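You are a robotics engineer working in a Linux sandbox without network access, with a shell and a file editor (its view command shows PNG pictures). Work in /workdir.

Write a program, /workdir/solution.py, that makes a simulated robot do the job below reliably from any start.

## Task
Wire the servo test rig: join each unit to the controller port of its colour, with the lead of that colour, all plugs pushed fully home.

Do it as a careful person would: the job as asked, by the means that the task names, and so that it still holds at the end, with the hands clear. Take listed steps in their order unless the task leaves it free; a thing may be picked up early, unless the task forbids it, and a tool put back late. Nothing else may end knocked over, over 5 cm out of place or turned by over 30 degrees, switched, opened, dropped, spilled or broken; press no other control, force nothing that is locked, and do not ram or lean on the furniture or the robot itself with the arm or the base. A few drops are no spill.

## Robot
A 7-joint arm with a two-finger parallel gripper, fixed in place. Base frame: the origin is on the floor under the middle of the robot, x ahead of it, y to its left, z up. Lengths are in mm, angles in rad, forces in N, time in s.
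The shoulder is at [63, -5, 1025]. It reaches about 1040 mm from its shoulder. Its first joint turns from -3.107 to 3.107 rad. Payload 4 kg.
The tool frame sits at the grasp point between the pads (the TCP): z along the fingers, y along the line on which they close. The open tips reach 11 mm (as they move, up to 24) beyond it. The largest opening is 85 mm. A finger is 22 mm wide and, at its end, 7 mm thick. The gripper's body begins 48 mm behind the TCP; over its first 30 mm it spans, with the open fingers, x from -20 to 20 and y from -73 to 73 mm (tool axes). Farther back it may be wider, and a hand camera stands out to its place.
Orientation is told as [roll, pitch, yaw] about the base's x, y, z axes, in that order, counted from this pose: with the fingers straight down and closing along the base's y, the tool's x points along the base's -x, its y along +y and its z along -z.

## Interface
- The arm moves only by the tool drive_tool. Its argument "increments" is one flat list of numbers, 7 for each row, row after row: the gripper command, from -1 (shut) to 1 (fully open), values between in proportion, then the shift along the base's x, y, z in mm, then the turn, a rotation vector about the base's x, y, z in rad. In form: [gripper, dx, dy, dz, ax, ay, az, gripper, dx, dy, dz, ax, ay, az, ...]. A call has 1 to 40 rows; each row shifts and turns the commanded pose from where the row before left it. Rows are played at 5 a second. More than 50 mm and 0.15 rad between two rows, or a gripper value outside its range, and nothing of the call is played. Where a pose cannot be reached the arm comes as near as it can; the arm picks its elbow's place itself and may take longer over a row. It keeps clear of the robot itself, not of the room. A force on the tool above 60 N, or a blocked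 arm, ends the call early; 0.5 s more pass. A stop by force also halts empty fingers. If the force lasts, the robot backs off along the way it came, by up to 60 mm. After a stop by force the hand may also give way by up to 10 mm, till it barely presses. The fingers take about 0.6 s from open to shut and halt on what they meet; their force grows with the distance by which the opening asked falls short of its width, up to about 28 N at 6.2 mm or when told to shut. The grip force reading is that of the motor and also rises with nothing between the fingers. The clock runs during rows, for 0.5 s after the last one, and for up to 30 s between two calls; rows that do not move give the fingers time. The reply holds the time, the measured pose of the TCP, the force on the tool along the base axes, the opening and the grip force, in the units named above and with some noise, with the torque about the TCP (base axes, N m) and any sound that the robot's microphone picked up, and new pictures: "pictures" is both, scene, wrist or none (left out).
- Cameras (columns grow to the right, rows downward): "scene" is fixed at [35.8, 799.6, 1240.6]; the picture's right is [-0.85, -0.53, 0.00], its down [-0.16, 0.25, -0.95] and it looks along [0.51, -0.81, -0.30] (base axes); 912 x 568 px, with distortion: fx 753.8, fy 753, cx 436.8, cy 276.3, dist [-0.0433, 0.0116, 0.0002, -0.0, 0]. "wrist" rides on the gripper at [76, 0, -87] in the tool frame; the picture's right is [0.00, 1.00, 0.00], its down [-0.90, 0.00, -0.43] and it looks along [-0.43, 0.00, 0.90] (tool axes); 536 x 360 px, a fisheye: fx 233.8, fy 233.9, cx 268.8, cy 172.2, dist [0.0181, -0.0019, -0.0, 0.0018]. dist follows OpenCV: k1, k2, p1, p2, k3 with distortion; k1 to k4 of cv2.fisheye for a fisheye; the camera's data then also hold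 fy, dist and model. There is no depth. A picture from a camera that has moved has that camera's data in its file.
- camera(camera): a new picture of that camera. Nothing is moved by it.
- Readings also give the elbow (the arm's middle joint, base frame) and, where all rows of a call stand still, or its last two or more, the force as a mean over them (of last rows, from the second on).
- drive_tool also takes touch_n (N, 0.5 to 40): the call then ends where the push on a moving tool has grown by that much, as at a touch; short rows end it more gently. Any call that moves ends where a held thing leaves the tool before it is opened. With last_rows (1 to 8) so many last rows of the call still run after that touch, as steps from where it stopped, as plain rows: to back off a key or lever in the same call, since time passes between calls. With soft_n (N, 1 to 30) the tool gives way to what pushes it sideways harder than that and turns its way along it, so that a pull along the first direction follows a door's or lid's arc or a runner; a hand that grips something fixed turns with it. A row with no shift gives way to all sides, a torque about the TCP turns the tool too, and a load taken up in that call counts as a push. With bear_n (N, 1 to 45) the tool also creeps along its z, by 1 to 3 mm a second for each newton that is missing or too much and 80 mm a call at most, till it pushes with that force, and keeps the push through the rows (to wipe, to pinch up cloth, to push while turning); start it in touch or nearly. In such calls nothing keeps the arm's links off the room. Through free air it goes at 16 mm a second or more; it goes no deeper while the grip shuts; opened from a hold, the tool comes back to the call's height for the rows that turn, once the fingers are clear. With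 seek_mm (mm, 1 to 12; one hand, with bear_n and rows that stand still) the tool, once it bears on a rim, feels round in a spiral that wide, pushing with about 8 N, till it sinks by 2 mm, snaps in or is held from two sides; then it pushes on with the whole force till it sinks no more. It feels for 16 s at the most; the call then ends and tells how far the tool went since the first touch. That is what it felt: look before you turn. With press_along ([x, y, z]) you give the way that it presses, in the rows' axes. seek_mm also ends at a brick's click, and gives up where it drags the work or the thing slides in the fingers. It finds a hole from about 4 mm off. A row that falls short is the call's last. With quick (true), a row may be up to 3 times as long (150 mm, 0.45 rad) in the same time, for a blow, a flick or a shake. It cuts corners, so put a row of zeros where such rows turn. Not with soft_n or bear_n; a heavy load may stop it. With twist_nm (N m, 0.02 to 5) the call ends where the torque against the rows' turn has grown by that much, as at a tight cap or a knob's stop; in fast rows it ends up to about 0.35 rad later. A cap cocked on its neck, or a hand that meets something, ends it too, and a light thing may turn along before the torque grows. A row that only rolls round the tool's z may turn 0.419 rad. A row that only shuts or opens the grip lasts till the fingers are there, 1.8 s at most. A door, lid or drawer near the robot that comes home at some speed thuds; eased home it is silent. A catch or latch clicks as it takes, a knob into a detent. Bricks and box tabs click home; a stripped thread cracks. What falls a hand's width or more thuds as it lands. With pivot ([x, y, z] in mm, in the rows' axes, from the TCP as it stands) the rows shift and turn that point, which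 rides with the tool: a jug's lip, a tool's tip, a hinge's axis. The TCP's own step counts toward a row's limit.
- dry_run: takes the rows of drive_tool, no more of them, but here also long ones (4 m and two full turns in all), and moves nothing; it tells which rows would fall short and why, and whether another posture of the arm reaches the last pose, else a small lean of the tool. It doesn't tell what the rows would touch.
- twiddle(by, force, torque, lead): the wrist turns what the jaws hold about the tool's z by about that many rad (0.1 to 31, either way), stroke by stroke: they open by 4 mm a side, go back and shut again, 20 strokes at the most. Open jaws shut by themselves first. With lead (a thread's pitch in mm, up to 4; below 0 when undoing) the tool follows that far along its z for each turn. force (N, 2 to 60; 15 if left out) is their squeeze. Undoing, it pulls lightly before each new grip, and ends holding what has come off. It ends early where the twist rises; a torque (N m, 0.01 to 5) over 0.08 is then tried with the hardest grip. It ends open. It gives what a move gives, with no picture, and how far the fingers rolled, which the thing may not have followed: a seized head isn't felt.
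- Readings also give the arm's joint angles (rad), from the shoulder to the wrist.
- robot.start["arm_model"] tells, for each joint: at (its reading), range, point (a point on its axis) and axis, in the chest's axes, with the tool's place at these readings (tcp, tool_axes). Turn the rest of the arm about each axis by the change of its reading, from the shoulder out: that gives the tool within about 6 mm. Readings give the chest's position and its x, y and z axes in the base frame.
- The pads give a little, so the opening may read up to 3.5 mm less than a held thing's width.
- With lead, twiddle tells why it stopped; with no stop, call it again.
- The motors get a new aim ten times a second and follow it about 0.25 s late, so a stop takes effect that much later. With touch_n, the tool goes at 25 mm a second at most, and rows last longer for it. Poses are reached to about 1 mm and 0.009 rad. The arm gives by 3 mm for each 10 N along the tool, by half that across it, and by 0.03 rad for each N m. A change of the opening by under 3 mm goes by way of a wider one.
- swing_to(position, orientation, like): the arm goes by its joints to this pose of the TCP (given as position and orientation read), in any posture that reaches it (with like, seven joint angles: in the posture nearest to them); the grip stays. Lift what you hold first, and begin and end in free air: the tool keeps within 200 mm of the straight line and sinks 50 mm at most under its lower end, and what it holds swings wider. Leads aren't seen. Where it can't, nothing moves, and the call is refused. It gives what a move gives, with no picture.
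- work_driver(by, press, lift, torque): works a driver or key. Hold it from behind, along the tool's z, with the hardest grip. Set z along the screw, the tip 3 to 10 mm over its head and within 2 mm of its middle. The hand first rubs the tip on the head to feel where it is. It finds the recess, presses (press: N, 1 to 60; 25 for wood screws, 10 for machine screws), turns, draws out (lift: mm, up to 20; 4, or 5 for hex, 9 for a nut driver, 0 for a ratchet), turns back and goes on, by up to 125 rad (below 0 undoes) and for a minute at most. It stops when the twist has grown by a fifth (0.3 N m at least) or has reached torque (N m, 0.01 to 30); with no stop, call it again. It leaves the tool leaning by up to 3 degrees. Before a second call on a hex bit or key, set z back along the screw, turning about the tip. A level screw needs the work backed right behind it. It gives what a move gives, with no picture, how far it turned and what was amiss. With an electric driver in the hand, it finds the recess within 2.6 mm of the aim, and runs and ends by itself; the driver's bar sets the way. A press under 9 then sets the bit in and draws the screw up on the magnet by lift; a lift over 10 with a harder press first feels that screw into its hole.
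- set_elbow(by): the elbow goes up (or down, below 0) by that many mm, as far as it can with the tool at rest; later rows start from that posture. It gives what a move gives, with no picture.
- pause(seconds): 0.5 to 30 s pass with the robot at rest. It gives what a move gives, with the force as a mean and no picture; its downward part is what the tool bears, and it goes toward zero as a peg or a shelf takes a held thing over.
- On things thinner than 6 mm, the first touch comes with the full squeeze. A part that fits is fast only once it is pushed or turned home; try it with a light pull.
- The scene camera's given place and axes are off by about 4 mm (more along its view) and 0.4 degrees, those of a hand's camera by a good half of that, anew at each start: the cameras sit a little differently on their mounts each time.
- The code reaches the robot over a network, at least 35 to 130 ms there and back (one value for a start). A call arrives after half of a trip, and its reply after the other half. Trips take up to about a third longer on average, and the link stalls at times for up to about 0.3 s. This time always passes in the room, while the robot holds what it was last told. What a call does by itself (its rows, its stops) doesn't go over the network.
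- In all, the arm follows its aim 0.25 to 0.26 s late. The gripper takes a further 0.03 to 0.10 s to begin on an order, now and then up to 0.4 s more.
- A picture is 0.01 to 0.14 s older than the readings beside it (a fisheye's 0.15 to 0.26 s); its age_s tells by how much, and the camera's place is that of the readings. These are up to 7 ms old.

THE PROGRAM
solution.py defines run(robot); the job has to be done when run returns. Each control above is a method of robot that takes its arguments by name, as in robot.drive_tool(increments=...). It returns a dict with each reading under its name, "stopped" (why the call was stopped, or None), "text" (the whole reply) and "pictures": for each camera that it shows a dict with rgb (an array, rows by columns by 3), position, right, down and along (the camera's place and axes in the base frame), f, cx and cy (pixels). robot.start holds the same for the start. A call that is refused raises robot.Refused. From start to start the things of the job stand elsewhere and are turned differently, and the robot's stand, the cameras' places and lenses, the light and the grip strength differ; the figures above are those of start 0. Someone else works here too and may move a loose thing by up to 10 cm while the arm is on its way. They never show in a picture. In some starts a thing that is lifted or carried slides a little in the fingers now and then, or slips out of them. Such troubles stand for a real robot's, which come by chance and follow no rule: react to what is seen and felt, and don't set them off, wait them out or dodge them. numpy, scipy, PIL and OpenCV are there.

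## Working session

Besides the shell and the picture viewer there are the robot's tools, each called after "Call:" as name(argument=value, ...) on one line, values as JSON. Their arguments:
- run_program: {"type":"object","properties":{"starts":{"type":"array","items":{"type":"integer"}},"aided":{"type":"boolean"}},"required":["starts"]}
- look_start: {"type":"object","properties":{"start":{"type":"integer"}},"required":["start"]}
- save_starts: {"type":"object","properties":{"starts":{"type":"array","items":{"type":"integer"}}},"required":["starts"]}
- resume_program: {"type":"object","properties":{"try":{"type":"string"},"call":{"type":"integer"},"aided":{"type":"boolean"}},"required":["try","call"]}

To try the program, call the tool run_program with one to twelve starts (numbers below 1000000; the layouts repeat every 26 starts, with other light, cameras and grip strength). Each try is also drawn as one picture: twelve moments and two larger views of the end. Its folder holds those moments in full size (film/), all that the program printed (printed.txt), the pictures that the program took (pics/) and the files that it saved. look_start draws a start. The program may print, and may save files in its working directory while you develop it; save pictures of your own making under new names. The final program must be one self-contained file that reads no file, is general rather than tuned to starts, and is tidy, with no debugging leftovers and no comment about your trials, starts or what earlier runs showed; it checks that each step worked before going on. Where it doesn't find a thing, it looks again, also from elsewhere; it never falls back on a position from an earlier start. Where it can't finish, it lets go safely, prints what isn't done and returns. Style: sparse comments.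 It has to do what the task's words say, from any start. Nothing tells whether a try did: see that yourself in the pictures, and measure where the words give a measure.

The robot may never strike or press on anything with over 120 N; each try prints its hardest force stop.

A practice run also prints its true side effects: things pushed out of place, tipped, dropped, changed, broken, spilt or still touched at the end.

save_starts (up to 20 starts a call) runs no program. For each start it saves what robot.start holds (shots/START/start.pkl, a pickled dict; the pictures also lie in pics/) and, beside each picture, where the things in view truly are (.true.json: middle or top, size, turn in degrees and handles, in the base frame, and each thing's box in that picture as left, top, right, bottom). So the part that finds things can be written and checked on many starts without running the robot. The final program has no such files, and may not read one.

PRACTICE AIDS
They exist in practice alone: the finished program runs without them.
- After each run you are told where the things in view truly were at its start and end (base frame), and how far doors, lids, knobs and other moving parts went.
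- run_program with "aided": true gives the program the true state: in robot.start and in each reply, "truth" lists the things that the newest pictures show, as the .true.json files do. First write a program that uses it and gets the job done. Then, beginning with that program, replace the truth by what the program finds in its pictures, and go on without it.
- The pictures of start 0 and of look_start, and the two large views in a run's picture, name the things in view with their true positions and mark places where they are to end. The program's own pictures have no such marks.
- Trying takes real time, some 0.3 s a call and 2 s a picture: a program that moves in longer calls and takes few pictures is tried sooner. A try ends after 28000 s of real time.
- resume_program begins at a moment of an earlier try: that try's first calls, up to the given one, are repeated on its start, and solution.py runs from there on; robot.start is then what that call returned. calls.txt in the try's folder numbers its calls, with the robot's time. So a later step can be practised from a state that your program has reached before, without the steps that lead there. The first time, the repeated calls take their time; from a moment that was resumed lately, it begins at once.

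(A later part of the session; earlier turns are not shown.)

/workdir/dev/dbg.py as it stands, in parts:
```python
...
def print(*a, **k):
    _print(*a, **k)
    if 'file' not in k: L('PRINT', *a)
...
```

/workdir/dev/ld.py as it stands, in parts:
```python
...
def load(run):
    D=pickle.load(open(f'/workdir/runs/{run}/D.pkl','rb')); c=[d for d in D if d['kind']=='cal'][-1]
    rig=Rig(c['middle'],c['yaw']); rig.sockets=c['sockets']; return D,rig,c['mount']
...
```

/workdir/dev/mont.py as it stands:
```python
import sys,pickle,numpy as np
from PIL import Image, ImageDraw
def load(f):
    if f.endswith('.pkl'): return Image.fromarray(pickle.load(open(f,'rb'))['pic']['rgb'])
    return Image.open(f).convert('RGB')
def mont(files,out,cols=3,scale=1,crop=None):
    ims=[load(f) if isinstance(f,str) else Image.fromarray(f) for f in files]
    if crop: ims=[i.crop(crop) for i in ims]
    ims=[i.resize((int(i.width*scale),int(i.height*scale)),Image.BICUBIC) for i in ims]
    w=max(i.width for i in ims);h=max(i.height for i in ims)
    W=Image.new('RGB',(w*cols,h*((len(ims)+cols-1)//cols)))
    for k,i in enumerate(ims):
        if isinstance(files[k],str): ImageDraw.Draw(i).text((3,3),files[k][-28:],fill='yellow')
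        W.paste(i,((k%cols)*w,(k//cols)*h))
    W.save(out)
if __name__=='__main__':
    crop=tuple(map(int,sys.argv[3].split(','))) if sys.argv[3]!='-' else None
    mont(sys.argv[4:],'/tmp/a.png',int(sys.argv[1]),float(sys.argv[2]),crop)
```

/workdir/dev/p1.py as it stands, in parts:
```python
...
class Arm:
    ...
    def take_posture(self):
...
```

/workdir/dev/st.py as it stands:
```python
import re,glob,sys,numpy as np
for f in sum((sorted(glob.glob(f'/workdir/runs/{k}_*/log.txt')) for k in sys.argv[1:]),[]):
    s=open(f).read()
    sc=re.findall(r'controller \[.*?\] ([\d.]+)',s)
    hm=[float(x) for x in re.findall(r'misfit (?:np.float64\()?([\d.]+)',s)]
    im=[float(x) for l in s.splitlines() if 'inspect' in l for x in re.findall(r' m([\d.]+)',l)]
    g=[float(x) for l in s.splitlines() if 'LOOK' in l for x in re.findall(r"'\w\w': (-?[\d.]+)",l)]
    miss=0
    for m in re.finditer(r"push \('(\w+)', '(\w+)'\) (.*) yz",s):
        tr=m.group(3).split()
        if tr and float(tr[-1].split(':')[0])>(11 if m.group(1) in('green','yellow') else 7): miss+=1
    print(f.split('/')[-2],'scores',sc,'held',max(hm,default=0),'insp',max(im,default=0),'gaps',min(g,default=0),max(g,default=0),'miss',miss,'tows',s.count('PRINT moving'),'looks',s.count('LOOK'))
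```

Call:
run_program(starts=[300001,300002,300003,300004,300005,300006,300007,300008], aided=true)

```text
start 300001: the program ran to its end; ended at 655 s after 315 calls; force stops 0; side effects: none; picture: runs/019_start300001/film.png
truly, at the start (base frame, mm): green lead middle [681.0, 210.0, 853.0]; green plug middle [709.0, 356.0, 856.0], turned -11.0 degrees; green plug middle [652.0, 64.0, 856.0], turned -11.0 degrees; yellow lead middle [602.0, 223.0, 853.0]; yellow plug middle [614.0, 372.0, 856.0], turned -4.0 degrees; yellow plug middle [592.0, 75.0, 856.0], turned -4.0 degrees; blue lead middle [594.0, -202.0, 853.0]; blue plug middle [608.0, -57.0, 856.0], turned -5.0 degrees; blue plug middle [581.0, -348.0, 856.0], turned -5.0 degrees; red lead middle [685.0, -153.0, 853.0]; red plug middle [686.0, -6.0, 856.0], turned 0.0 degrees; red plug middle [684.0, -300.0, 856.0], turned 0.0 degrees
truly, at the end (base frame, mm): green lead middle [634.0, 138.0, 872.0]; green plug middle [702.0, 230.0, 880.0], turned -90.0 degrees; green plug middle [702.0, 53.0, 880.0], turned 90.0 degrees; yellow lead middle [625.0, 69.0, 868.0]; yellow plug middle [702.0, 138.0, 880.0], turned -90.0 degrees; yellow plug middle [702.0, 11.0, 880.0], turned 90.0 degrees; blue lead middle [624.0, -90.0, 870.0]; blue plug middle [699.0, -31.0, 880.0], turned -90.0 degrees; blue plug middle [699.0, -158.0, 880.0], turned 90.0 degrees; red lead middle [634.0, -159.0, 871.0]; red plug middle [700.0, -73.0, 880.0], turned -90.0 degrees; red plug middle [700.0, -250.0, 880.0], turned 90.0 degrees; wire cutters middle [903.0, 202.0, 855.0], turned -21.0 degrees; wire cutters handle middle [902.0, 234.0, 856.0], turned to -0.0 degrees (shut 0.0, open 22.0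); camera tripod middle [1055.0, 211.0, 1115.0], turned -39.0 degrees
truly, parts that move: wire cutters handle turns from 0 (shut) to 22 (open) degrees: -0 at the start, -0 to -0 on the way, -0 at the end
the red plug has slipped
the red plug has slipped
the yellow plug has slipped
All four leads are plugged in.

start 300002: the program ran to its end; ended at 3 s after 4 calls; force stops 0; side effects: none; picture: runs/019_start300002/film.png
truly, at the start (base frame, mm): green lead middle [510.0, 215.0, 853.0]; green plug middle [489.0, 362.0, 856.0], turned 8.0 degrees; green plug middle [529.0, 67.0, 856.0], turned 8.0 degrees; yellow lead middle [475.0, 279.0, 853.0]; yellow plug middle [472.0, 428.0, 856.0], turned 1.0 degrees; yellow plug middle [478.0, 130.0, 856.0], turned 1.0 degrees; blue lead middle [487.0, -229.0, 853.0]; blue plug middle [447.0, -88.0, 856.0], turned 19.0 degrees; blue plug middle [516.0, -372.0, 856.0], turned 10.0 degrees; red lead middle [478.0, -113.0, 853.0]; red plug middle [464.0, 33.0, 856.0], turned 6.0 degrees; red plug middle [490.0, -259.0, 856.0], turned 5.0 degrees
truly, at the end (base frame, mm): green lead middle [510.0, 215.0, 853.0]; green plug middle [489.0, 362.0, 856.0], turned 8.0 degrees; green plug middle [529.0, 67.0, 856.0], turned 8.0 degrees; yellow lead middle [475.0, 279.0, 853.0]; yellow plug middle [472.0, 428.0, 856.0], turned 1.0 degrees; yellow plug middle [478.0, 130.0, 856.0], turned 1.0 degrees; blue lead middle [487.0, -229.0, 853.0]; blue plug middle [447.0, -88.0, 856.0], turned 19.0 degrees; blue plug middle [516.0, -372.0, 856.0], turned 10.0 degrees; red lead middle [478.0, -113.0, 853.0]; red plug middle [464.0, 33.0, 856.0], turned 6.0 degrees; red plug middle [490.0, -259.0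, 856.0], turned 5.0 degrees
Stopped: the arm does not get into its working posture. Not plugged home: green port, green unit, yellow port, yellow unit, blue port, blue unit, red port, red unit.

start 300003: the program ran to its end; ended at 765 s after 343 calls; force stops 0; side effects: none; picture: runs/019_start300003/film.png
truly, at the start (base frame, mm): green lead middle [534.0, 225.0, 853.0]; green plug middle [529.0, 374.0, 856.0], turned 2.0 degrees; green plug middle [539.0, 76.0, 856.0], turned 2.0 degrees; yellow lead middle [453.0, 305.0, 853.0]; yellow plug middle [477.0, 452.0, 856.0], turned -9.0 degrees; yellow plug middle [430.0, 158.0, 856.0], turned -9.0 degrees; blue lead middle [488.0, -174.0, 853.0]; blue plug middle [468.0, -29.0, 856.0], turned 8.0 degrees; blue plug middle [508.0, -319.0, 856.0], turned 8.0 degrees; red lead middle [499.0, 21.0, 853.0]; red plug middle [472.0, 165.0, 856.0], turned 11.0 degrees; red plug middle [528.0, -123.0, 856.0], turned 11.0 degrees
truly, at the end (base frame, mm): green lead middle [483.0, 238.0, 874.0]; green plug middle [552.0, 330.0, 880.0], turned -90.0 degrees; green plug middle [552.0, 153.0, 880.0], turned 90.0 degrees; yellow lead middle [473.0, 174.0, 874.0]; yellow plug middle [552.0, 238.0, 880.0], turned -90.0 degrees; yellow plug middle [552.0, 111.0, 880.0], turned 90.0 degrees; blue lead middle [483.0, 20.0, 871.0]; blue plug middle [549.0, -57.0, 881.0], turned -92.0 degrees; blue plug middle [549.0, 69.0, 880.0], turned 90.0 degrees; red lead middle [486.0, -60.0, 866.0]; red plug middle [550.0, 27.0, 880.0], turned -90.0 degrees; red plug middle [550.0, -150.0, 880.0], turned 90.0 degrees; wire cutters middle [753.0, 302.0, 855.0], turned -21.0 degrees; wire cutters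 handle middle [752.0, 334.0, 856.0], turned to -0.0 degrees (shut 0.0, open 22.0); camera tripod middle [905.0, 311.0, 1115.0], turned -39.0 degrees
truly, parts that move: wire cutters handle turns from 0 (shut) to 22 (open) degrees: -0 at the start, -0 to -0 on the way, -0 at the end
the yellow plug has slipped
moving the green plug into the open
moving the blue plug into the open
moving the blue plug into the open
the red plug has slipped
All four leads are plugged in.

start 300004: the program ran to its end; ended at 695 s after 331 calls; force stops 0; side effects: none; picture: runs/019_start300004/film.png
truly, at the start (base frame, mm): green lead middle [643.0, 198.0, 853.0]; green plug middle [653.0, 347.0, 856.0], turned -4.0 degrees; green plug middle [631.0, 50.0, 856.0], turned -4.0 degrees; yellow lead middle [585.0, 202.0, 853.0]; yellow plug middle [577.0, 351.0, 856.0], turned 3.0 degrees; yellow plug middle [593.0, 54.0, 856.0], turned 3.0 degrees; blue lead middle [592.0, -190.0, 853.0]; blue plug middle [588.0, -44.0, 856.0], turned 2.0 degrees; blue plug middle [598.0, -337.0, 856.0], turned 2.0 degrees; red lead middle [641.0, -216.0, 853.0]; red plug middle [631.0, -70.0, 856.0], turned 4.0 degrees; red plug middle [652.0, -362.0, 856.0], turned 4.0 degrees
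truly, at the end (base frame, mm): green lead middle [634.0, 138.0, 870.0]; green plug middle [702.0, 230.0, 880.0], turned -90.0 degrees; green plug middle [702.0, 53.0, 880.0], turned 90.0 degrees; yellow lead middle [625.0, 69.0, 869.0]; yellow plug middle [702.0, 138.0, 880.0], turned -90.0 degrees; yellow plug middle [702.0, 11.0, 880.0], turned 90.0 degrees; blue lead middle [625.0, -90.0, 869.0]; blue plug middle [699.0, -31.0, 880.0], turned -90.0 degrees; blue plug middle [699.0, -158.0, 880.0], turned 90.0 degrees; red lead middle [634.0, -158.0, 870.0]; red plug middle [700.0, -73.0, 880.0], turned -90.0 degrees; red plug middle [700.0, -250.0, 880.0], turned 90.0 degrees; wire cutters middle [903.0, 202.0, 855.0], turned -21.0 degrees; wire cutters handle middle [902.0, 234.0, 856.0], turned to -0.0 degrees (shut 0.0, open 22.0); camera tripod middle [1055.0, 211.0, 1115.0], turned -39.0 degrees
truly, parts that move: wire cutters handle turns from 0 (shut) to 22 (open) degrees: -0 at the start, -0 to -0 on the way, -0 at the end
no loose plug can be taken
no loose plug can be taken
moving the red plug into the open
All four leads are plugged in.

start 300005: the program ran to its end; ended at 608 s after 288 calls; force stops 0; side effects: none; picture: runs/019_start300005/film.png
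truly, at the start (base frame, mm): green lead middle [651.0, 124.0, 853.0]; green plug middle [634.0, 271.0, 856.0], turned 7.0 degrees; green plug middle [668.0, -25.0, 856.0], turned 7.0 degrees; yellow lead middle [597.0, 81.0, 853.0]; yellow plug middle [584.0, 230.0, 856.0], turned 5.0 degrees; yellow plug middle [611.0, -67.0, 856.0], turned 5.0 degrees; blue lead middle [611.0, -309.0, 853.0]; blue plug middle [611.0, -163.0, 856.0], turned 0.0 degrees; blue plug middle [611.0, -456.0, 856.0], turned 0.0 degrees; red lead middle [665.0, -288.0, 853.0]; red plug middle [655.0, -142.0, 856.0], turned 4.0 degrees; red plug middle [675.0, -435.0, 856.0], turned 4.0 degrees
truly, at the end (base frame, mm): green lead middle [635.0, 88.0, 867.0]; green plug middle [702.0, 180.0, 880.0], turned -90.0 degrees; green plug middle [702.0, 3.0, 880.0], turned 90.0 degrees; yellow lead middle [625.0, 18.0, 870.0]; yellow plug middle [702.0, 88.0, 880.0], turned -90.0 degrees; yellow plug middle [702.0, -39.0, 880.0], turned 90.0 degrees; blue lead middle [624.0, -140.0, 870.0]; blue plug middle [699.0, -81.0, 880.0], turned -90.0 degrees; blue plug middle [699.0, -208.0, 880.0], turned 90.0 degrees; red lead middle [634.0, -209.0, 871.0]; red plug middle [700.0, -123.0, 880.0], turned -90.0 degrees; red plug middle [700.0, -300.0, 880.0], turned 90.0 degrees; wire cutters middle [903.0, 152.0, 855.0], turned -21.0 degrees; wire cutters handle middle [902.0, 184.0, 856.0], turned to -0.0 degrees (shut 0.0, open 22.0); camera tripod middle [1055.0, 161.0, 1115.0], turned -39.0 degrees
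truly, parts that move: wire cutters handle turns from 0 (shut) to 22 (open) degrees: -0 at the start, -0 to -0 on the way, -0 at the end
moving the blue plug into the open
All four leads are plugged in.

start 300006: the program ran to its end; ended at 639 s after 312 calls; force stops 0; side effects: none; picture: runs/019_start300006/film.png
truly, at the start (base frame, mm): green lead middle [585.0, 268.0, 853.0]; green plug middle [592.0, 417.0, 856.0], turned -3.0 degrees; green plug middle [576.0, 119.0, 856.0], turned -3.0 degrees; yellow lead middle [530.0, 287.0, 853.0]; yellow plug middle [533.0, 436.0, 856.0], turned -1.0 degrees; yellow plug middle [527.0, 138.0, 856.0], turned -1.0 degrees; blue lead middle [487.0, -127.0, 853.0]; blue plug middle [478.0, 19.0, 856.0], turned 4.0 degrees; blue plug middle [497.0, -274.0, 856.0], turned 4.0 degrees; red lead middle [578.0, -163.0, 853.0]; red plug middle [583.0, -17.0, 856.0], turned -2.0 degrees; red plug middle [574.0, -310.0, 856.0], turned -2.0 degrees
truly, at the end (base frame, mm): green lead middle [535.0, 189.0, 868.0]; green plug middle [602.0, 280.0, 880.0], turned -90.0 degrees; green plug middle [602.0, 103.0, 880.0], turned 90.0 degrees; yellow lead middle [525.0, 120.0, 868.0]; yellow plug middle [602.0, 188.0, 880.0], turned -90.0 degrees; yellow plug middle [602.0, 61.0, 880.0], turned 90.0 degrees; blue lead middle [524.0, -39.0, 870.0]; blue plug middle [599.0, 19.0, 880.0], turned -90.0 degrees; blue plug middle [599.0, -108.0, 880.0], turned 90.0 degrees; red lead middle [534.0, -109.0, 871.0]; red plug middle [600.0, -23.0, 880.0], turned -90.0 degrees; red plug middle [600.0, -200.0, 880.0], turned 90.0 degrees
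truly, parts that move: wire cutters handle turns from 0 (shut) to 22 (open) degrees: -0 at the start, -0 to -0 on the way, -0 at the end
the red plug has slipped
the blue plug has slipped
All four leads are plugged in.

start 300007: the program ran to its end; ended at 689 s after 315 calls; force stops 0; side effects: none; picture: runs/019_start300007/film.png
truly, at the start (base frame, mm): green lead middle [554.0, 226.0, 854.0]; green plug middle [538.0, 375.0, 856.0], turned -3.0 degrees; green plug middle [576.0, 79.0, 856.0], turned 6.0 degrees; yellow lead middle [561.0, 261.0, 853.0]; yellow plug middle [619.0, 398.0, 856.0], turned -22.0 degrees; yellow plug middle [508.0, 123.0, 856.0], turned -18.0 degrees; blue lead middle [492.0, -218.0, 853.0]; blue plug middle [502.0, -72.0, 856.0], turned -4.0 degrees; blue plug middle [482.0, -364.0, 856.0], turned -4.0 degrees; red lead middle [592.0, -254.0, 853.0]; red plug middle [566.0, -109.0, 856.0], turned 10.0 degrees; red plug middle [619.0, -398.0, 856.0], turned 10.0 degrees
truly, at the end (base frame, mm): green lead middle [534.0, 138.0, 871.0]; green plug middle [602.0, 230.0, 880.0], turned -90.0 degrees; green plug middle [602.0, 53.0, 880.0], turned 90.0 degrees; yellow lead middle [524.0, 70.0, 869.0]; yellow plug middle [602.0, 138.0, 880.0], turned -90.0 degrees; yellow plug middle [602.0, 11.0, 880.0], turned 90.0 degrees; blue lead middle [524.0, -90.0, 871.0]; blue plug middle [599.0, -31.0, 880.0], turned -90.0 degrees; blue plug middle [599.0, -158.0, 880.0], turned 90.0 degrees; red lead middle [534.0, -159.0, 870.0]; red plug middle [600.0, -73.0, 880.0], turned -90.0 degrees; red plug middle [600.0, -250.0, 880.0], turned 90.0 degrees
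truly, parts that move: wire cutters handle turns from 0 (shut) to 22 (open) degrees: -0 at the start, -0 to -0 on the way, -0 at the end
the blue plug has slipped
moving the yellow plug into the open
All four leads are plugged in.

start 300008: the program ran to its end; ended at 659 s after 313 calls; force stops 0; side effects: none; picture: runs/019_start300008/film.png
truly, at the start (base frame, mm): green lead middle [613.0, 296.0, 853.0]; green plug middle [622.0, 445.0, 856.0], turned -4.0 degrees; green plug middle [602.0, 148.0, 856.0], turned -4.0 degrees; yellow lead middle [564.0, 336.0, 853.0]; yellow plug middle [583.0, 484.0, 856.0], turned -7.0 degrees; yellow plug middle [546.0, 188.0, 856.0], turned -7.0 degrees; blue lead middle [536.0, -95.0, 853.0]; blue plug middle [526.0, 51.0, 856.0], turned 4.0 degrees; blue plug middle [546.0, -241.0, 856.0], turned 4.0 degrees; red lead middle [636.0, -16.0, 853.0]; red plug middle [637.0, 131.0, 856.0], turned 0.0 degrees; red plug middle [636.0, -163.0, 856.0], turned 0.0 degrees
truly, at the end (base frame, mm): green lead middle [585.0, 236.0, 869.0]; green plug middle [652.0, 330.0, 880.0], turned -90.0 degrees; green plug middle [652.0, 153.0, 880.0], turned 90.0 degrees; yellow lead middle [583.0, 194.0, 870.0]; yellow plug middle [652.0, 238.0, 880.0], turned -90.0 degrees; yellow plug middle [652.0, 111.0, 880.0], turned 90.0 degrees; blue lead middle [574.0, 11.0, 871.0]; blue plug middle [650.0, 69.0, 880.0], turned -90.0 degrees; blue plug middle [649.0, -58.0, 880.0], turned 90.0 degrees; red lead middle [584.0, -58.0, 872.0]; red plug middle [650.0, 27.0, 880.0], turned -90.0 degrees; red plug middle [650.0, -150.0, 880.0], turned 90.0 degrees
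truly, parts that move: wire cutters handle turns from 0 (shut) to 22 (open) degrees: -0 at the start, -0 to -0 on the way, -0 at the end
the green plug has slipped
the blue plug has slipped
the yellow plug has slipped
All four leads are plugged in.
```

```bash
cd /workdir; cat runs/019_start300002/calls.txt | cut -c1-700; ls runs/019_start300002 runs/019_start300002/pics; cat runs/019_start300002/printed.txt; cd dev; python3 - <<'E'
from ld import *
np.set_printoptions(precision=2)
S=[pickle.load(open(f'/workdir/shots/{s}/start.pkl','rb')) for s in range(200001,200101)]
print(np.array(S[0]['arm_model']['range']).T)
for k in ('position','orientation','joint angles'):
    print(k); print(np.percentile([s[k] for s in S],[0,5,50,95,100],axis=0))
E
python3 st.py 019
```

```text
1 2.6 s swing_to
runs/019_start300002:
calls.txt
film
film.png
log.txt
pics
printed.txt
solution.py

runs/019_start300002/pics:
000_scene.json
000_scene.png
000_wrist.json
000_wrist.png
Stopped: the arm does not get into its working posture. Not plugged home: green port, green unit, yellow port, yellow unit, blue port, blue unit, red port, red unit.
[[-3.05 -2.2  -3.05  0.03 -3.05 -2.04 -3.05]
 [ 3.05  2.2   3.05  2.53  3.05  2.04  3.05]]
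position
[[ 212.5  -300.3  1084.9 ]
 [ 264.16 -272.25 1085.29]
 [ 368.9    13.25 1164.2 ]
 [ 447.22  267.21 1205.  ]
 [ 458.8   321.7  1214.4 ]]
orientation
[[-0. -0. -0.]
 [ 0. -0. -0.]
 [ 0.  0.  0.]
 [ 0.  0.  0.]
 [ 0.  0.  0.]]
joint angles
[[-2.21 -0.62 -1.71  1.11 -0.55  1.43 -2.93]
 [-1.16 -0.46 -1.25  1.15 -0.43  1.5  -2.81]
 [ 0.07  0.05  0.05  1.39  0.    1.69  2.25]
 [ 2.06  0.39  1.27  1.57  0.44  1.87  2.68]
 [ 2.22  0.55  1.7   1.62  0.58  1.92  2.85]]
019_start300001 scores ['0.7', '0.82'] held 0.55 insp 0.17 gaps -1.2 0.5 miss 0 tows 0 looks 15
019_start300002 scores [] held 0 insp 0 gaps 0 0 miss 0 tows 0 looks 0
019_start300003 scores ['0.49', '0.58'] held 0.55 insp 0.19 gaps -1.3 0.5 miss 1 tows 3 looks 17
019_start300004 scores ['0.73', '0.86'] held 0.21 insp 0.17 gaps -1.2 9.3 miss 0 tows 1 looks 17
019_start300005 scores ['0.73', '0.75'] held 0.18 insp 0.16 gaps -1.3 5.0 miss 0 tows 1 looks 14
019_start300006 scores ['0.71', '0.81'] held 0.52 insp 0.19 gaps -1.2 0.5 miss 0 tows 0 looks 14
019_start300007 scores ['0.68', '0.75'] held 0.54 insp 0.17 gaps -1.0 6.6 miss 0 tows 1 looks 15
019_start300008 scores ['0.82', '0.63'] held 0.54 insp 0.18 gaps -1.2 0.5 miss 0 tows 0 looks 15
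```

Call:
save_starts(starts=[300002])

```text
shots/300002: start.pkl, pics/000_scene.true.json, pics/000_wrist.true.json
```

```bash
cd /workdir/dev; python3 - <<'E'
from ld import *
np.set_printoptions(precision=2)
s=pickle.load(open('/workdir/shots/300002/start.pkl','rb')); print(s['position'],s['joint angles'],s['elbow'])
S={k:pickle.load(open(f'/workdir/shots/{k}/start.pkl','rb')) for k in range(200001,200101)}
run={int(r.split('start')[1]) for r in glob.glob('/workdir/runs/0*_start*')}
for k in sorted(S,key=lambda k:-abs(S[k]['joint angles'][0]))[:22]: print(k,np.array(S[k]['position']).round(0),np.array(S[k]['joint angles']),k in run)
print()
for k in sorted(S,key=lambda k:S[k]['position'][0])[:5]: print(k,np.array(S[k]['position']).round(0),np.array(S[k]['joint angles']),k in run)
print(sum(s['joint angles'][6]<0 for s in S.values()))
E
cat > /workdir/solution.py <<'E'
E
cat > post.py <<'E'

def run(robot):
    np.set_printoptions(precision=2, suppress=True)
    swing = robot.swing_to
    class R:
        def __getattr__(self, k): return getattr(robot, k)
        def swing_to(self, **k):
            try:
                r = swing(**k); print('ok', np.array(k['like']), '->', np.array(r['joint angles']), r['position'], r['stopped']); return r
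            except robot.Refused as e:
                print('refused', np.array(k['position']), np.array(k['like']), e); raise
    arm = Arm(R()); print(arm.position, arm.joints)
    try: arm.take_posture()
    except Trouble as t: print(t)
E
cat p1.py post.py > ../solution.py
```

```text
[370.7, -65.8, 1168.1] [-2.232, -0.499, -1.222, 1.433, -0.487, 1.857, -2.234] [178.9, 171.1, 1393.1]
200057 [ 366.   90. 1208.] [ 2.22 -0.45  1.24  1.33  0.45  1.92  2.29] False
200034 [ 372.  -60. 1179.] [-2.21 -0.47 -1.25  1.4  -0.46  1.87 -2.29] True
200080 [ 370.   71. 1197.] [ 2.13 -0.44  1.24  1.38  0.44  1.88  2.37] False
200068 [ 367.   84. 1168.] [ 2.11 -0.42  1.27  1.48  0.41  1.77  2.36] False
200033 [ 370.   69. 1179.] [ 2.1  -0.45  1.24  1.45  0.43  1.82  2.37] False
200086 [ 371.   63. 1205.] [ 2.09 -0.41  1.27  1.35  0.41  1.89  2.44] False
200071 [ 364.   96. 1150.] [ 2.05 -0.33  1.33  1.54  0.33  1.67  2.43] False
200020 [ 376.  -15. 1142.] [-2.04 -0.51 -1.23  1.52 -0.49  1.78 -2.39] False
200092 [ 377.    0. 1190.] [-2.02 -0.46 -1.25  1.36 -0.46  1.9  -2.49] False
200025 [ 377.   -2. 1181.] [-2.   -0.44 -1.27  1.39 -0.44  1.86 -2.52] False
200064 [ 372.   61. 1157.] [ 1.99 -0.39  1.28  1.52  0.38  1.72  2.47] False
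200089 [ 376.    5. 1162.] [-1.96 -0.44 -1.28  1.46 -0.43  1.8  -2.54] False
200012 [ 375.   35. 1126.] [ 1.93 -0.45  1.26  1.62  0.42  1.65  2.48] False
200054 [ 376.   22. 1180.] [ 1.91 -0.41  1.26  1.45  0.4   1.81  2.57] False
200038 [ 376.    4. 1165.] [ 1.91 -0.49  1.2   1.5   0.47  1.81  2.51] False
200001 [ 376.  -22. 1128.] [ 1.89 -0.61  1.15  1.62  0.57  1.77  2.45] False
200056 [ 376.   -2. 1205.] [ 1.85 -0.38  1.29  1.36  0.38  1.87  2.68] False
200009 [ 373.  -47. 1140.] [ 1.83 -0.62  1.13  1.58  0.58  1.82  2.51] False
200035 [ 375.   33. 1137.] [-1.11  0.38 -1.71  1.54  0.38  1.66  2.57] True
200041 [ 212.  311. 1152.] [ 1.08  0.08 -0.04  1.44  0.    1.62  2.03] False
200097 [ 222.  304. 1117.] [ 1.06  0.07 -0.02  1.55  0.    1.51  2.06] False
200008 [ 260. -272. 1118.] [-0.94  0.06  0.    1.57  0.    1.51 -2.2 ] False

200041 [ 212.  311. 1152.] [ 1.08  0.08 -0.04  1.44  0.    1.62  2.03] False
200097 [ 222.  304. 1117.] [ 1.06  0.07 -0.02  1.55  0.    1.51  2.06] False
200100 [ 258. -274. 1112.] [-0.94  0.06  0.01  1.59  0.    1.5  -2.19] True
200031 [ 259. -273. 1181.] [-0.57  0.06  0.41  1.37 -0.02  1.72 -2.16] True
200008 [ 260. -272. 1118.] [-0.94  0.06  0.    1.57  0.    1.51 -2.2 ] False
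46
```

Call:
run_program(starts=[300002], aided=true)

```text
start 300002: the program ran to its end; ended at 3 s after 4 calls; force stops 0; side effects: none; picture: runs/021_start300002/film.png
truly, at the start (base frame, mm): green lead middle [510.0, 215.0, 853.0]; green plug middle [489.0, 362.0, 856.0], turned 8.0 degrees; green plug middle [529.0, 67.0, 856.0], turned 8.0 degrees; yellow lead middle [475.0, 279.0, 853.0]; yellow plug middle [472.0, 428.0, 856.0], turned 1.0 degrees; yellow plug middle [478.0, 130.0, 856.0], turned 1.0 degrees; blue lead middle [487.0, -229.0, 853.0]; blue plug middle [447.0, -88.0, 856.0], turned 19.0 degrees; blue plug middle [516.0, -372.0, 856.0], turned 10.0 degrees; red lead middle [478.0, -113.0, 853.0]; red plug middle [464.0, 33.0, 856.0], turned 6.0 degrees; red plug middle [490.0, -259.0, 856.0], turned 5.0 degrees
truly, at the end (base frame, mm): green lead middle [510.0, 215.0, 853.0]; green plug middle [489.0, 362.0, 856.0], turned 8.0 degrees; green plug middle [529.0, 67.0, 856.0], turned 8.0 degrees; yellow lead middle [475.0, 279.0, 853.0]; yellow plug middle [472.0, 428.0, 856.0], turned 1.0 degrees; yellow plug middle [478.0, 130.0, 856.0], turned 1.0 degrees; blue lead middle [487.0, -229.0, 853.0]; blue plug middle [447.0, -88.0, 856.0], turned 19.0 degrees; blue plug middle [516.0, -372.0, 856.0], turned 10.0 degrees; red lead middle [478.0, -113.0, 853.0]; red plug middle [464.0, 33.0, 856.0], turned 6.0 degrees; red plug middle [490.0, -259.0, 856.0], turned 5.0 degrees
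[ 370.7  -65.8 1168.1] [-2.23 -0.5  -1.22  1.43 -0.49  1.86 -2.23]
refused [ 505.41   89.33 1066.96] [ 0.35  0.1   0.4   1.8   2.7  -0.95  0.15] it found no way there; nothing moved
refused [ 343.56 -332.64 1374.49] [-1.37 -0.3  -0.68  1.56  0.58  0.92 -1.44] it found no way there; nothing moved
ok [-1.8  -0.4  -0.95  1.49  0.04  1.39 -1.84] -> [-1.79 -0.4  -0.94  1.5   0.04  1.39 -1.84] [323.7, -219.7, 1247.6] None
refused [ 343.56 -332.64 1374.49] [-1.37 -0.3  -0.68  1.56  0.58  0.92 -1.44] it found no way there; nothing moved
the arm does not get into its working posture
```

```bash
cd /workdir/dev; ls; wc -l p1.py p2.py p3.py; cat p1.py
```

```text
ba1.py
base.py
build.sh
cal0.pkl
cal13.pkl
cal14.pkl
cal21.pkl
cal23.pkl
cal52.pkl
cal7.pkl
cam.py
col1.py
d0.npy
d1.py
dbg.py
e2.py
e3.py
ed.py
f1.py
faults.py
hv.py
kin.py
lay.py
ld.py
lib.py
mont.py
mv.py
p1.py
p2.py
p3.py
p3_zsearch.py
post.py
pv.py
st.py
t1.py
t2.py
t3.py
t4.py
  382 p1.py
  151 p2.py
  571 p3.py
 1104 total
"""Wire the servo test rig: each lead joins a unit to the controller port of its colour."""
from dataclasses import dataclass, replace
from functools import lru_cache
from itertools import product

import cv2
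import numpy as np
from scipy import ndimage
from scipy.optimize import least_squares
from scipy.spatial.transform import Rotation

UP = np.array([0.0, 0.0, 1.0])
FINGERS_DOWN = np.diag([-1.0, 1.0, -1.0])

# Colours as (log R/G, log B/G), counted from the wood's so that the light's cast drops out.
HUES = {"green": (-0.62, -0.15), "yellow": (0.02, -0.72), "blue": (-0.66, 0.88), "red": (0.68, 0.20)}
GREY_AS_BLUE = 0.25

# Sizes of the parts, in mm.
PORT_OFFSETS = {"green": 63.0, "yellow": 21.0, "blue": -21.0, "red": -63.0}
SOCKET_HEIGHT = 30.0
BODY_LENGTH = {"green": 28.0, "yellow": 28.0, "blue": 27.0, "red": 28.0}
BODY_WIDTH = {"green": 13.0, "yellow": 13.0, "blue": 17.0, "red": 13.0}
PIN_LENGTH = {"green": 14.0, "yellow": 14.0, "blue": 10.0, "red": 10.0}
AXIS_HEIGHT = 6.5
SLEEVE_LENGTH = 8.0
BOARD_HALF_LENGTH = 300.0
PATCH_SIZE = (32.0, 22.0)

REACH = 712.0
WRIST_TO_TCP = 309.5
FINGER_TIP = 24.3
GRIP_DEPTH = 19.5
CARRY_HEIGHT = 52.0
SAFE_HEIGHT = 130.0
HOME_FORCE = 17.0
HOME_GAP = 1.6
NEWTONS_PER_MM = 1.9


class Trouble(Exception):
    """A step did not work out."""


def unit(v):
    return v / (np.linalg.norm(v) + 1e-12)


def wrap(angle):
    return (angle + np.pi) % (2 * np.pi) - np.pi


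def heading(yaw):
    return np.array([np.cos(yaw), np.sin(yaw), 0.0])


def turned(yaw, rise=0.0, roll=0.0):
    return Rotation.from_euler("xyz", [roll, -rise, yaw]).as_matrix()


def tool_axes(yaw, lean):
    """Fingers down and leaning forward along the heading, the camera behind them."""
    return turned(yaw, lean) @ FINGERS_DOWN


def hand_size(opening, above_tip):
    """Half the hand's size along the tool's x and y, that far above the finger tips."""
    return (np.interp(above_tip, [0, 20, 44], [11, 13.5, 19.5]),
            np.interp(above_tip, [4, 7, 38, 44, 92], [7, 14, 14, 30.5, 57.5]) + opening / 2)


@lru_cache(None)
def hand_outline(opening):
    """Points on the outside of the hand and its camera, in the tool frame."""
    above_tip = np.arange(0.0, 93.0, 2.0)
    deep, wide = hand_size(opening, above_tip)
    sides = [np.column_stack([x * deep, y * wide, FINGER_TIP - above_tip]) for x in (-1, 0, 1) for y in (-1, 1)]
    return np.vstack(sides + [list(product((-55, 64, 100), (-30, 0, 30), (-85,)))])


class Arm:
    # Wrist turned over: joint 7 then has its free range around "camera toward the robot".
    POSTURE = np.array([0.35, 0.1, 0.4, 1.8, 2.7, -0.95, 0.15])

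    def __init__(self, robot):
        self.robot = robot
        self.model = robot.start["arm_model"]
        self.chest = np.array(robot.start["chest position"])
        self.shoulder = self.chest + [self.model["point"][0][0], 0.0, 0.0]
        self.opening = 85.0
        self._read(robot.start)
        self.aim, self.aim_axes = self.position, self.axes

    def _read(self, reply):
        self.reply = reply
        self.position = np.array(reply["position"])
        self.axes = Rotation.from_euler("xyz", reply["orientation"]).as_matrix() @ FINGERS_DOWN
        self.force = np.array(reply.get("mean force", reply["force"]))
        self.width = reply["gripper_width"]
        self.joints = np.array(reply["joint angles"])

    def _forward(self, joints):
        axes, shift = np.eye(3), np.zeros(3)
        for axis, point, by in zip(self.model["axis"], self.model["point"], joints - self.model["at"]):
            turn = Rotation.from_rotvec(unit(np.array(axis)) * by).as_matrix()
            shift = shift + axes @ (point - turn @ point)
            axes = axes @ turn
        return axes @ self.model["tcp"] + shift + self.chest, axes @ np.array(self.model["tool_axes"]).T

    def take_posture(self):
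        for steps in (1, 3, 6):
            try:
                for joints in np.linspace(self.joints, self.POSTURE, steps + 1)[1:]:
                    position, axes = self._forward(joints)
                    angles = Rotation.from_matrix(axes @ FINGERS_DOWN).as_euler("xyz")
                    self._read(self.robot.swing_to(position=position.tolist(), orientation=angles.tolist(),
                                                   like=joints.tolist()))
                    self.aim, self.aim_axes = self.position, self.axes
            except self.robot.Refused:
                continue
            if np.abs(self.joints - self.POSTURE).max() < 0.6:
                return
        raise Trouble("the arm does not get into its working posture")

    def stretch(self, position, axes):
        return np.linalg.norm(position - WRIST_TO_TCP * axes[:, 2] - self.shoulder)

    def within_reach(self, position, axes):
        position = np.array(position, float)
        while self.stretch(position, axes) > REACH:
            position -= 5 * unit((position - self.shoulder) * [1, 1, 0])
        return position

    def follow(self, path, opening=None, step=45.0, turn=0.14, rest=0, **options):
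        """Drives through (position, axes) pairs; returns whether it got through without a stop."""
        if opening is not None:
            self.opening = opening
        grip = float(np.clip(self.opening / 42.5 - 1, -1, 1))
        rows = []
        for position, axes in path:
            shift = position - self.aim
            spin = Rotation.from_matrix(axes @ self.aim_axes.T).as_rotvec()
            count = int(np.ceil(max(np.linalg.norm(shift) / step, np.linalg.norm(spin) / turn) - 1e-6))
            rows += [[grip, *(shift / count), *(spin / count)] for _ in range(count)]
            self.aim, self.aim_axes = np.array(position, float), axes
        rows += [[grip] + [0.0] * 6] * (rest if rows else max(rest, 1))
        picture = options.pop("pictures", "none")
        for first in range(0, len(rows), 40):
            last = first + 40 >= len(rows)
            flat = [float(v) for row in rows[first:first + 40] for v in row]
            self._read(self.robot.drive_tool(increments=flat, pictures=picture if last else "none", **options))
            if self.reply["stopped"]:
                self.aim, self.aim_axes = self.position, self.axes
                return False
        return True

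    def go(self, position, axes=None, **options):
        return self.follow([(np.array(position, float), self.aim_axes if axes is None else axes)], **options)

    def settle(self, point=np.zeros(3), tolerance=0.6, tries=4):
        """In free air, trims away what a point of the tool is off its aim."""
        position, axes = self.aim, self.aim_axes
        for _ in range(tries):
            tilt = Rotation.from_matrix(axes @ self.axes.T).magnitude()
            error = position + axes @ point - self.position - self.axes @ point
            if np.abs(error).max() < tolerance and tilt < 0.03:
                return
            self.aim = position - error * (0.7 if np.abs(error).max() < 4 else 1.0)
            self.aim_axes = self.axes if tilt >= 0.03 else axes
            self.go(position, axes, rest=1)
        if np.linalg.norm(self.position - position) > max(3.0, 2 * tolerance):
            raise Trouble("the hand does not get to its place")

    def grip(self, opening, rest=2, **options):
        return self.follow([], opening=opening, rest=rest, **options)

    def picture(self):
        pictures = self.reply.get("pictures") or {}
        return pictures.get("wrist") or self.robot.camera(camera="wrist")["pictures"]["wrist"]


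def wood_shades(chroma, usable, wood):
    """The colour that bare wood has all over a picture, found from a guess."""
    coarse, shades = chroma[::4, ::4], wood
    for blur in (40, 20, 10, 7):
        like = (usable[::4, ::4] & (np.linalg.norm(coarse - shades, axis=2) < 0.12)).astype("f4")
        sums = cv2.GaussianBlur(np.dstack([coarse * like[..., None], like]), (0, 0), blur)
        shades = (sums[..., :2] + 0.03 * shades) / (sums[..., 2:] + 0.03)
    return cv2.resize(shades, chroma.shape[1::-1])


class View:
    """One picture of the hand's camera, with how much each pixel has of each lead colour."""

    # Where a shut and an open finger stand in the picture, in focal lengths from its middle.
    SHUT = np.array([(-1.2, 0.26), (-0.3, 0.22), (-0.14, 0.06), (-0.02, 0.06), (-0.02, 0.52)])
    OPEN = np.array([(-1.2, 0.26), (-0.56, 0.26), (-0.46, 0.07), (-0.27, 0.07), (-0.27, 0.52)])

    def __init__(self, picture, mount, opening=85.0, wood=None):
        self.rgb = picture["rgb"]
        self.given_place = np.array(picture["position"], float)
        u, _, vt = np.linalg.svd(np.array([picture["right"], picture["down"], picture["along"]], float))
        self.given_axes = u @ vt
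        self.focal = np.array([picture["f"], picture.get("fy", picture["f"])])
        self.middle = np.array([picture["cx"], picture["cy"]])
        self.bend = np.array(picture["dist"][:4])
        self.correct(mount)

        rows, cols = np.indices(self.rgb.shape[:2])
        self.clear = (np.hypot(cols - self.middle[0], rows - self.middle[1]) < self.middle[0] - 12).astype("u1")
        finger = self.SHUT + (self.OPEN - self.SHUT) * opening / 85
        outline = np.vstack([finger, finger[::-1] * [-1, 1], [(1.2, 1.0), (-1.2, 1.0)]])
        cv2.fillPoly(self.clear, [(outline * self.focal + self.middle).astype("i4")], 0)

        logs = np.log(cv2.GaussianBlur(self.rgb.astype("f4"), (0, 0), 0.5) + 8)
        chroma = np.dstack([logs[..., 0] - logs[..., 1], logs[..., 2] - logs[..., 1]])
        lit = (self.clear > 0) & (self.rgb.max(2) > 50)
        self.wood = np.median(chroma[lit & (rows < self.middle[1])], axis=0) if wood is None else wood
        chroma -= wood_shades(chroma, lit, self.wood)
        self.maps = {}
        for colour, hue in HUES.items():
            length = np.hypot(*hue)
            along = chroma @ hue / length
            across = np.abs(chroma @ [-hue[1], hue[0]]) / length
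            gate = np.clip((0.12 + 0.45 * along - across) / 0.1, 0, 1)
            floor = GREY_AS_BLUE if colour == "blue" else 0.0
            self.maps[colour] = (np.clip((along / length - floor) / (1 - floor), 0, 1.3) * gate).astype("f4")

        # A colour can be judged where neither a finger nor another lead is in the way.
        self.open_to = {}
        for colour in HUES:
            others = np.max([self.maps[other] for other in HUES if other != colour], 0)
            self.open_to[colour] = self.clear * (cv2.dilate(others, np.ones((3, 3))) < 0.45)

    def correct(self, mount):
        self.place = self.given_place + self.given_axes.T @ mount[:3]
        self.axes = Rotation.from_rotvec(mount[3:]).as_matrix() @ self.given_axes

    def project(self, points):
        local = (points - self.place) @ self.axes.T
        radius = np.hypot(local[..., 0], local[..., 1]) + 1e-9
        angle = np.arctan2(radius, local[..., 2])
        bent = angle * (1 + angle ** 2 * np.polyval(self.bend[::-1], angle ** 2))
        return local[..., :2] * (bent / radius)[..., None] * self.focal + self.middle

    def pixels(self, points):
        return self.project(points).astype("f4").reshape(-1, points.shape[-2], 2)

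    def sample(self, image, points, pixels=None):
        pixels = self.pixels(points) if pixels is None else pixels
        return cv2.remap(image, pixels, None, cv2.INTER_LINEAR).reshape(points.shape[:-1])


class Rig:
    """Frame of the row of sockets: 'side' runs to the left, 'out' from their faces toward the robot."""

    def __init__(self, middle, yaw):
        self.middle, self.yaw = np.array(middle, float), yaw
        self.inward, self.left = heading(yaw), heading(yaw + np.pi / 2)
        self.bench = self.middle[2] - SOCKET_HEIGHT
        self.sockets = {}

    def point(self, side, out, height):
        side, out, height = (np.asarray(v, float)[..., None] for v in (side, out, height))
        return self.middle + side * self.left - out * self.inward + (height - SOCKET_HEIGHT) * UP

    def local(self, points):
        offset = points - self.middle
        return np.stack([offset @ self.left, -offset @ self.inward, offset[..., 2] + SOCKET_HEIGHT], -1)

    def room(self, points):
        """How far the points stay from the board, the boxes, the servo, the sensor and the joystick."""
        side, out, height = self.local(points).T
        servo, sensor, stick = (self.local(self.sockets[colour, "unit"])[0] for colour in ("yellow", "blue", "green"))
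        blocks = [(0, BOARD_HALF_LENGTH, 0, 6), (0, 276, 0, 44), (servo, 34, -10, 70), (sensor, 34, -10, 70),
                  (stick, 15, -12, 95)]
        return min(np.max([np.abs(side - middle) - half, out - front, height - top], 0).min()
                   for middle, half, front, top in blocks)


def agreed_colours(views, points, reach=1e4, fading=1e4):
    """For each colour, the least that any view shows of it at the points; 0 where under two views see them.

    Views count up to 'reach' away. Thin things pale with distance, which is made up for beyond 'fading'.
    """
    least = {colour: np.ones(points.shape[:-1], "f4") for colour in HUES}
    seen = {colour: np.zeros(points.shape[:-1], "u1") for colour in HUES}
    for view in views:
        pixels = view.pixels(points)
        distance = np.linalg.norm(points - view.place, axis=-1)
        gain = np.maximum(distance / fading, 1) ** 2 / 0.7
        for colour in HUES:
            clear = (distance < reach) & (view.sample(view.open_to[colour], points, pixels) > 0)
            amount = view.sample(view.maps[colour], points, pixels) * gain
            least[colour] = np.where(clear, np.minimum(least[colour], amount), least[colour])
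            seen[colour] += clear
    return {colour: least[colour] * (seen[colour] >= 2) for colour in HUES}


def find_controller(views, guess, spans, turns=(0.0,)):
    """Searches a box around the guess for the four colour patches in a row; returns a Rig and its score."""
    step, best = 3.0, (None, -1.0)
    side, out, up = np.meshgrid(*[np.arange(-s, s + 1.0, step) for s in np.add(spans, [81, 0, 9])], indexing="ij")
    for turn in turns:
        frame = Rig(guess.middle, guess.yaw + turn)
        points = frame.point(side, out, SOCKET_HEIGHT + up)
        colours = agreed_colours(views, points.reshape(len(points), -1, 3))
        each = []
        for colour, offset in PORT_OFFSETS.items():
            patch = ndimage.uniform_filter(colours[colour].reshape(side.shape), (11, 1, 7), mode="constant")
            each.append(np.roll(patch, -round(offset / step), axis=0))
        score = (np.mean(each, 0) + np.min(each, 0)) / 2
        peak = np.unravel_index(np.argmax(score), score.shape)
        if score[peak] > best[1]:
            best = Rig(points[peak], frame.yaw), score[peak]
    return best


def find_unit(views, rig, colour):
    side, up = np.meshgrid(np.arange(-BOARD_HALF_LENGTH, BOARD_HALF_LENGTH), np.arange(-8.0, 9.0, 2.0))
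    amount = agreed_colours(views, rig.point(side, 0.0, SOCKET_HEIGHT + up), 330)[colour].mean(0)
    score = ndimage.uniform_filter1d(amount * (np.abs(side[0]) > 90), 31)
    if score.max() < 0.25:
        raise Trouble(f"the {colour} unit is not found")
    return rig.point(side[0, np.argmax(score)], 0.0, SOCKET_HEIGHT)


def patch_middle(view, rig, colour, guess):
    """Pixel of the middle of a socket's colour patch, or None if the patch isn't wholly in sight."""
    grain = 0.25
    across, up = np.meshgrid(np.arange(-27, 27, grain), np.arange(-22, 22, grain))
    points = guess + across[..., None] * rig.left + up[..., None] * UP
    pixels = view.pixels(points)
    amount = view.sample(view.maps[colour], points, pixels)
    level = np.percentile(amount[(np.abs(across) < 14) & (np.abs(up) < 9)], 70)
    count, labels, stats, _ = cv2.connectedComponentsWithStats((amount > 0.5 * level).astype("u1"))
    if level < 0.4 or count < 2:
        return None
    k = 1 + np.argmax(stats[1:, cv2.CC_STAT_AREA])
    blob = labels == k
    moments = cv2.moments(cv2.convexHull(np.argwhere(blob)[:, ::-1].astype("i4")))
    wide, high = stats[k, 2:4] * grain
    whole = 28 < wide < 37 and 18 < high < 27 and moments["m00"] * grain ** 2 > 0.86 * wide * high
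    if not whole or not view.sample(view.clear, points, pixels)[blob].all():
        return None
    col, row = moments["m10"] / moments["m00"], moments["m01"] / moments["m00"]
    return view.project(guess + (across[0, 0] + col * grain) * rig.left + (up[0, 0] + row * grain) * UP)


def calibrate(views, rig, bench=None):
    """Fits the sockets' places and the camera's true seat on the hand together. Returns (rig, mount)."""
    keys = [(colour, "port") for colour in HUES]
    places = np.array([rig.point(PORT_OFFSETS[colour], 0.0, SOCKET_HEIGHT) for colour in HUES])
    mount = np.zeros(6)
    for turn in range(4):
        if turn == 2:
            keys += [(colour, "unit") for colour in HUES]
            places = np.vstack([places, *(find_unit(views, rig, colour) for colour in HUES)])
        sights = [(view, k, patch_middle(view, rig, keys[k][0], places[k])) for view in views
                  for k in range(len(keys)) if np.linalg.norm(view.place - places[k]) < 290]
        sights = [sight for sight in sights if sight[2] is not None]

        def misfit(values):
            for view in views:
                view.correct(values[:6])
            points = values[8:].reshape(-1, 3)
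            local = Rig(points.mean(0), values[6]).local(points)
            errors = [view.project(points[k]) - pixel for view, k, pixel in sights]
            errors.append([0.0 if bench is None else (values[7] - SOCKET_HEIGHT - bench) * 4])
            return np.concatenate(errors + [values[:3] * 0.05, values[3:6] * 30, local[:, 1] * 0.4,
                                            (points[:, 2] - values[7]) * 0.8, (points - places).ravel() * 0.002])

        fit = least_squares(misfit, np.r_[mount, rig.yaw, rig.middle[2], places.ravel()],
                            loss="soft_l1", f_scale=0.3, x_scale="jac")
        errors = misfit(fit.x)[:2 * len(sights)]
        mount, places = fit.x[:6], fit.x[8:].reshape(-1, 3)
        rig = Rig(places[:4].mean(0), fit.x[6])
    unseen = [key for k, key in enumerate(keys) if not any(sight[1] == k for sight in sights)]
    if unseen or len(sights) < 16 or np.median(np.abs(errors)) > 0.4:
        raise Trouble(f"the sockets are not seen well enough {unseen or ''}")
    rig.sockets = dict(zip(keys, places))
    return rig, mount
```

```bash
cd /workdir/dev; cat post.py; cat build.sh; cat ed.py; ls ../runs | tail -20
```

```text
def run(robot):
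    np.set_printoptions(precision=2, suppress=True)
    swing = robot.swing_to
    class R:
        def __getattr__(self, k): return getattr(robot, k)
        def swing_to(self, **k):
            try:
                r = swing(**k); print('ok', np.array(k['like']), '->', np.array(r['joint angles']), r['position'], r['stopped']); return r
            except robot.Refused as e:
                print('refused', np.array(k['position']), np.array(k['like']), e); raise
    arm = Arm(R()); print(arm.position, arm.joints)
    try: arm.take_posture()
    except Trouble as t: print(t)
cd /workdir/dev; cat p1.py p2.py p3.py > lib.py
if [ "$1" = final ]; then cp lib.py ../solution.py; else cat lib.py dbg.py $1 > ../solution.py; fi
python3 -m pyflakes lib.py 2>/dev/null; python3 -c "import lib"
def edit(f,*pairs):
    s=open('/workdir/dev/'+f).read()
    for a,b in zip(pairs[::2],pairs[1::2]):
        if isinstance(a,tuple):
            i=s.index(a[0]); j=s.index(a[1],i) if a[1] else len(s); s=s[:i]+b+s[j:]
        else:
            assert s.count(a)==1,(s.count(a),a); s=s.replace(a,b)
    open('/workdir/dev/'+f,'w').write(s)
011_start100008
017_start100005
017_start100006
017_start200021
017_start200031
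017_start200034
017_start200035
017_start200051
017_start200100
018_start18
018_start200031
019_start300001
019_start300002
019_start300003
019_start300004
019_start300005
019_start300006
019_start300007
019_start300008
021_start300002
```

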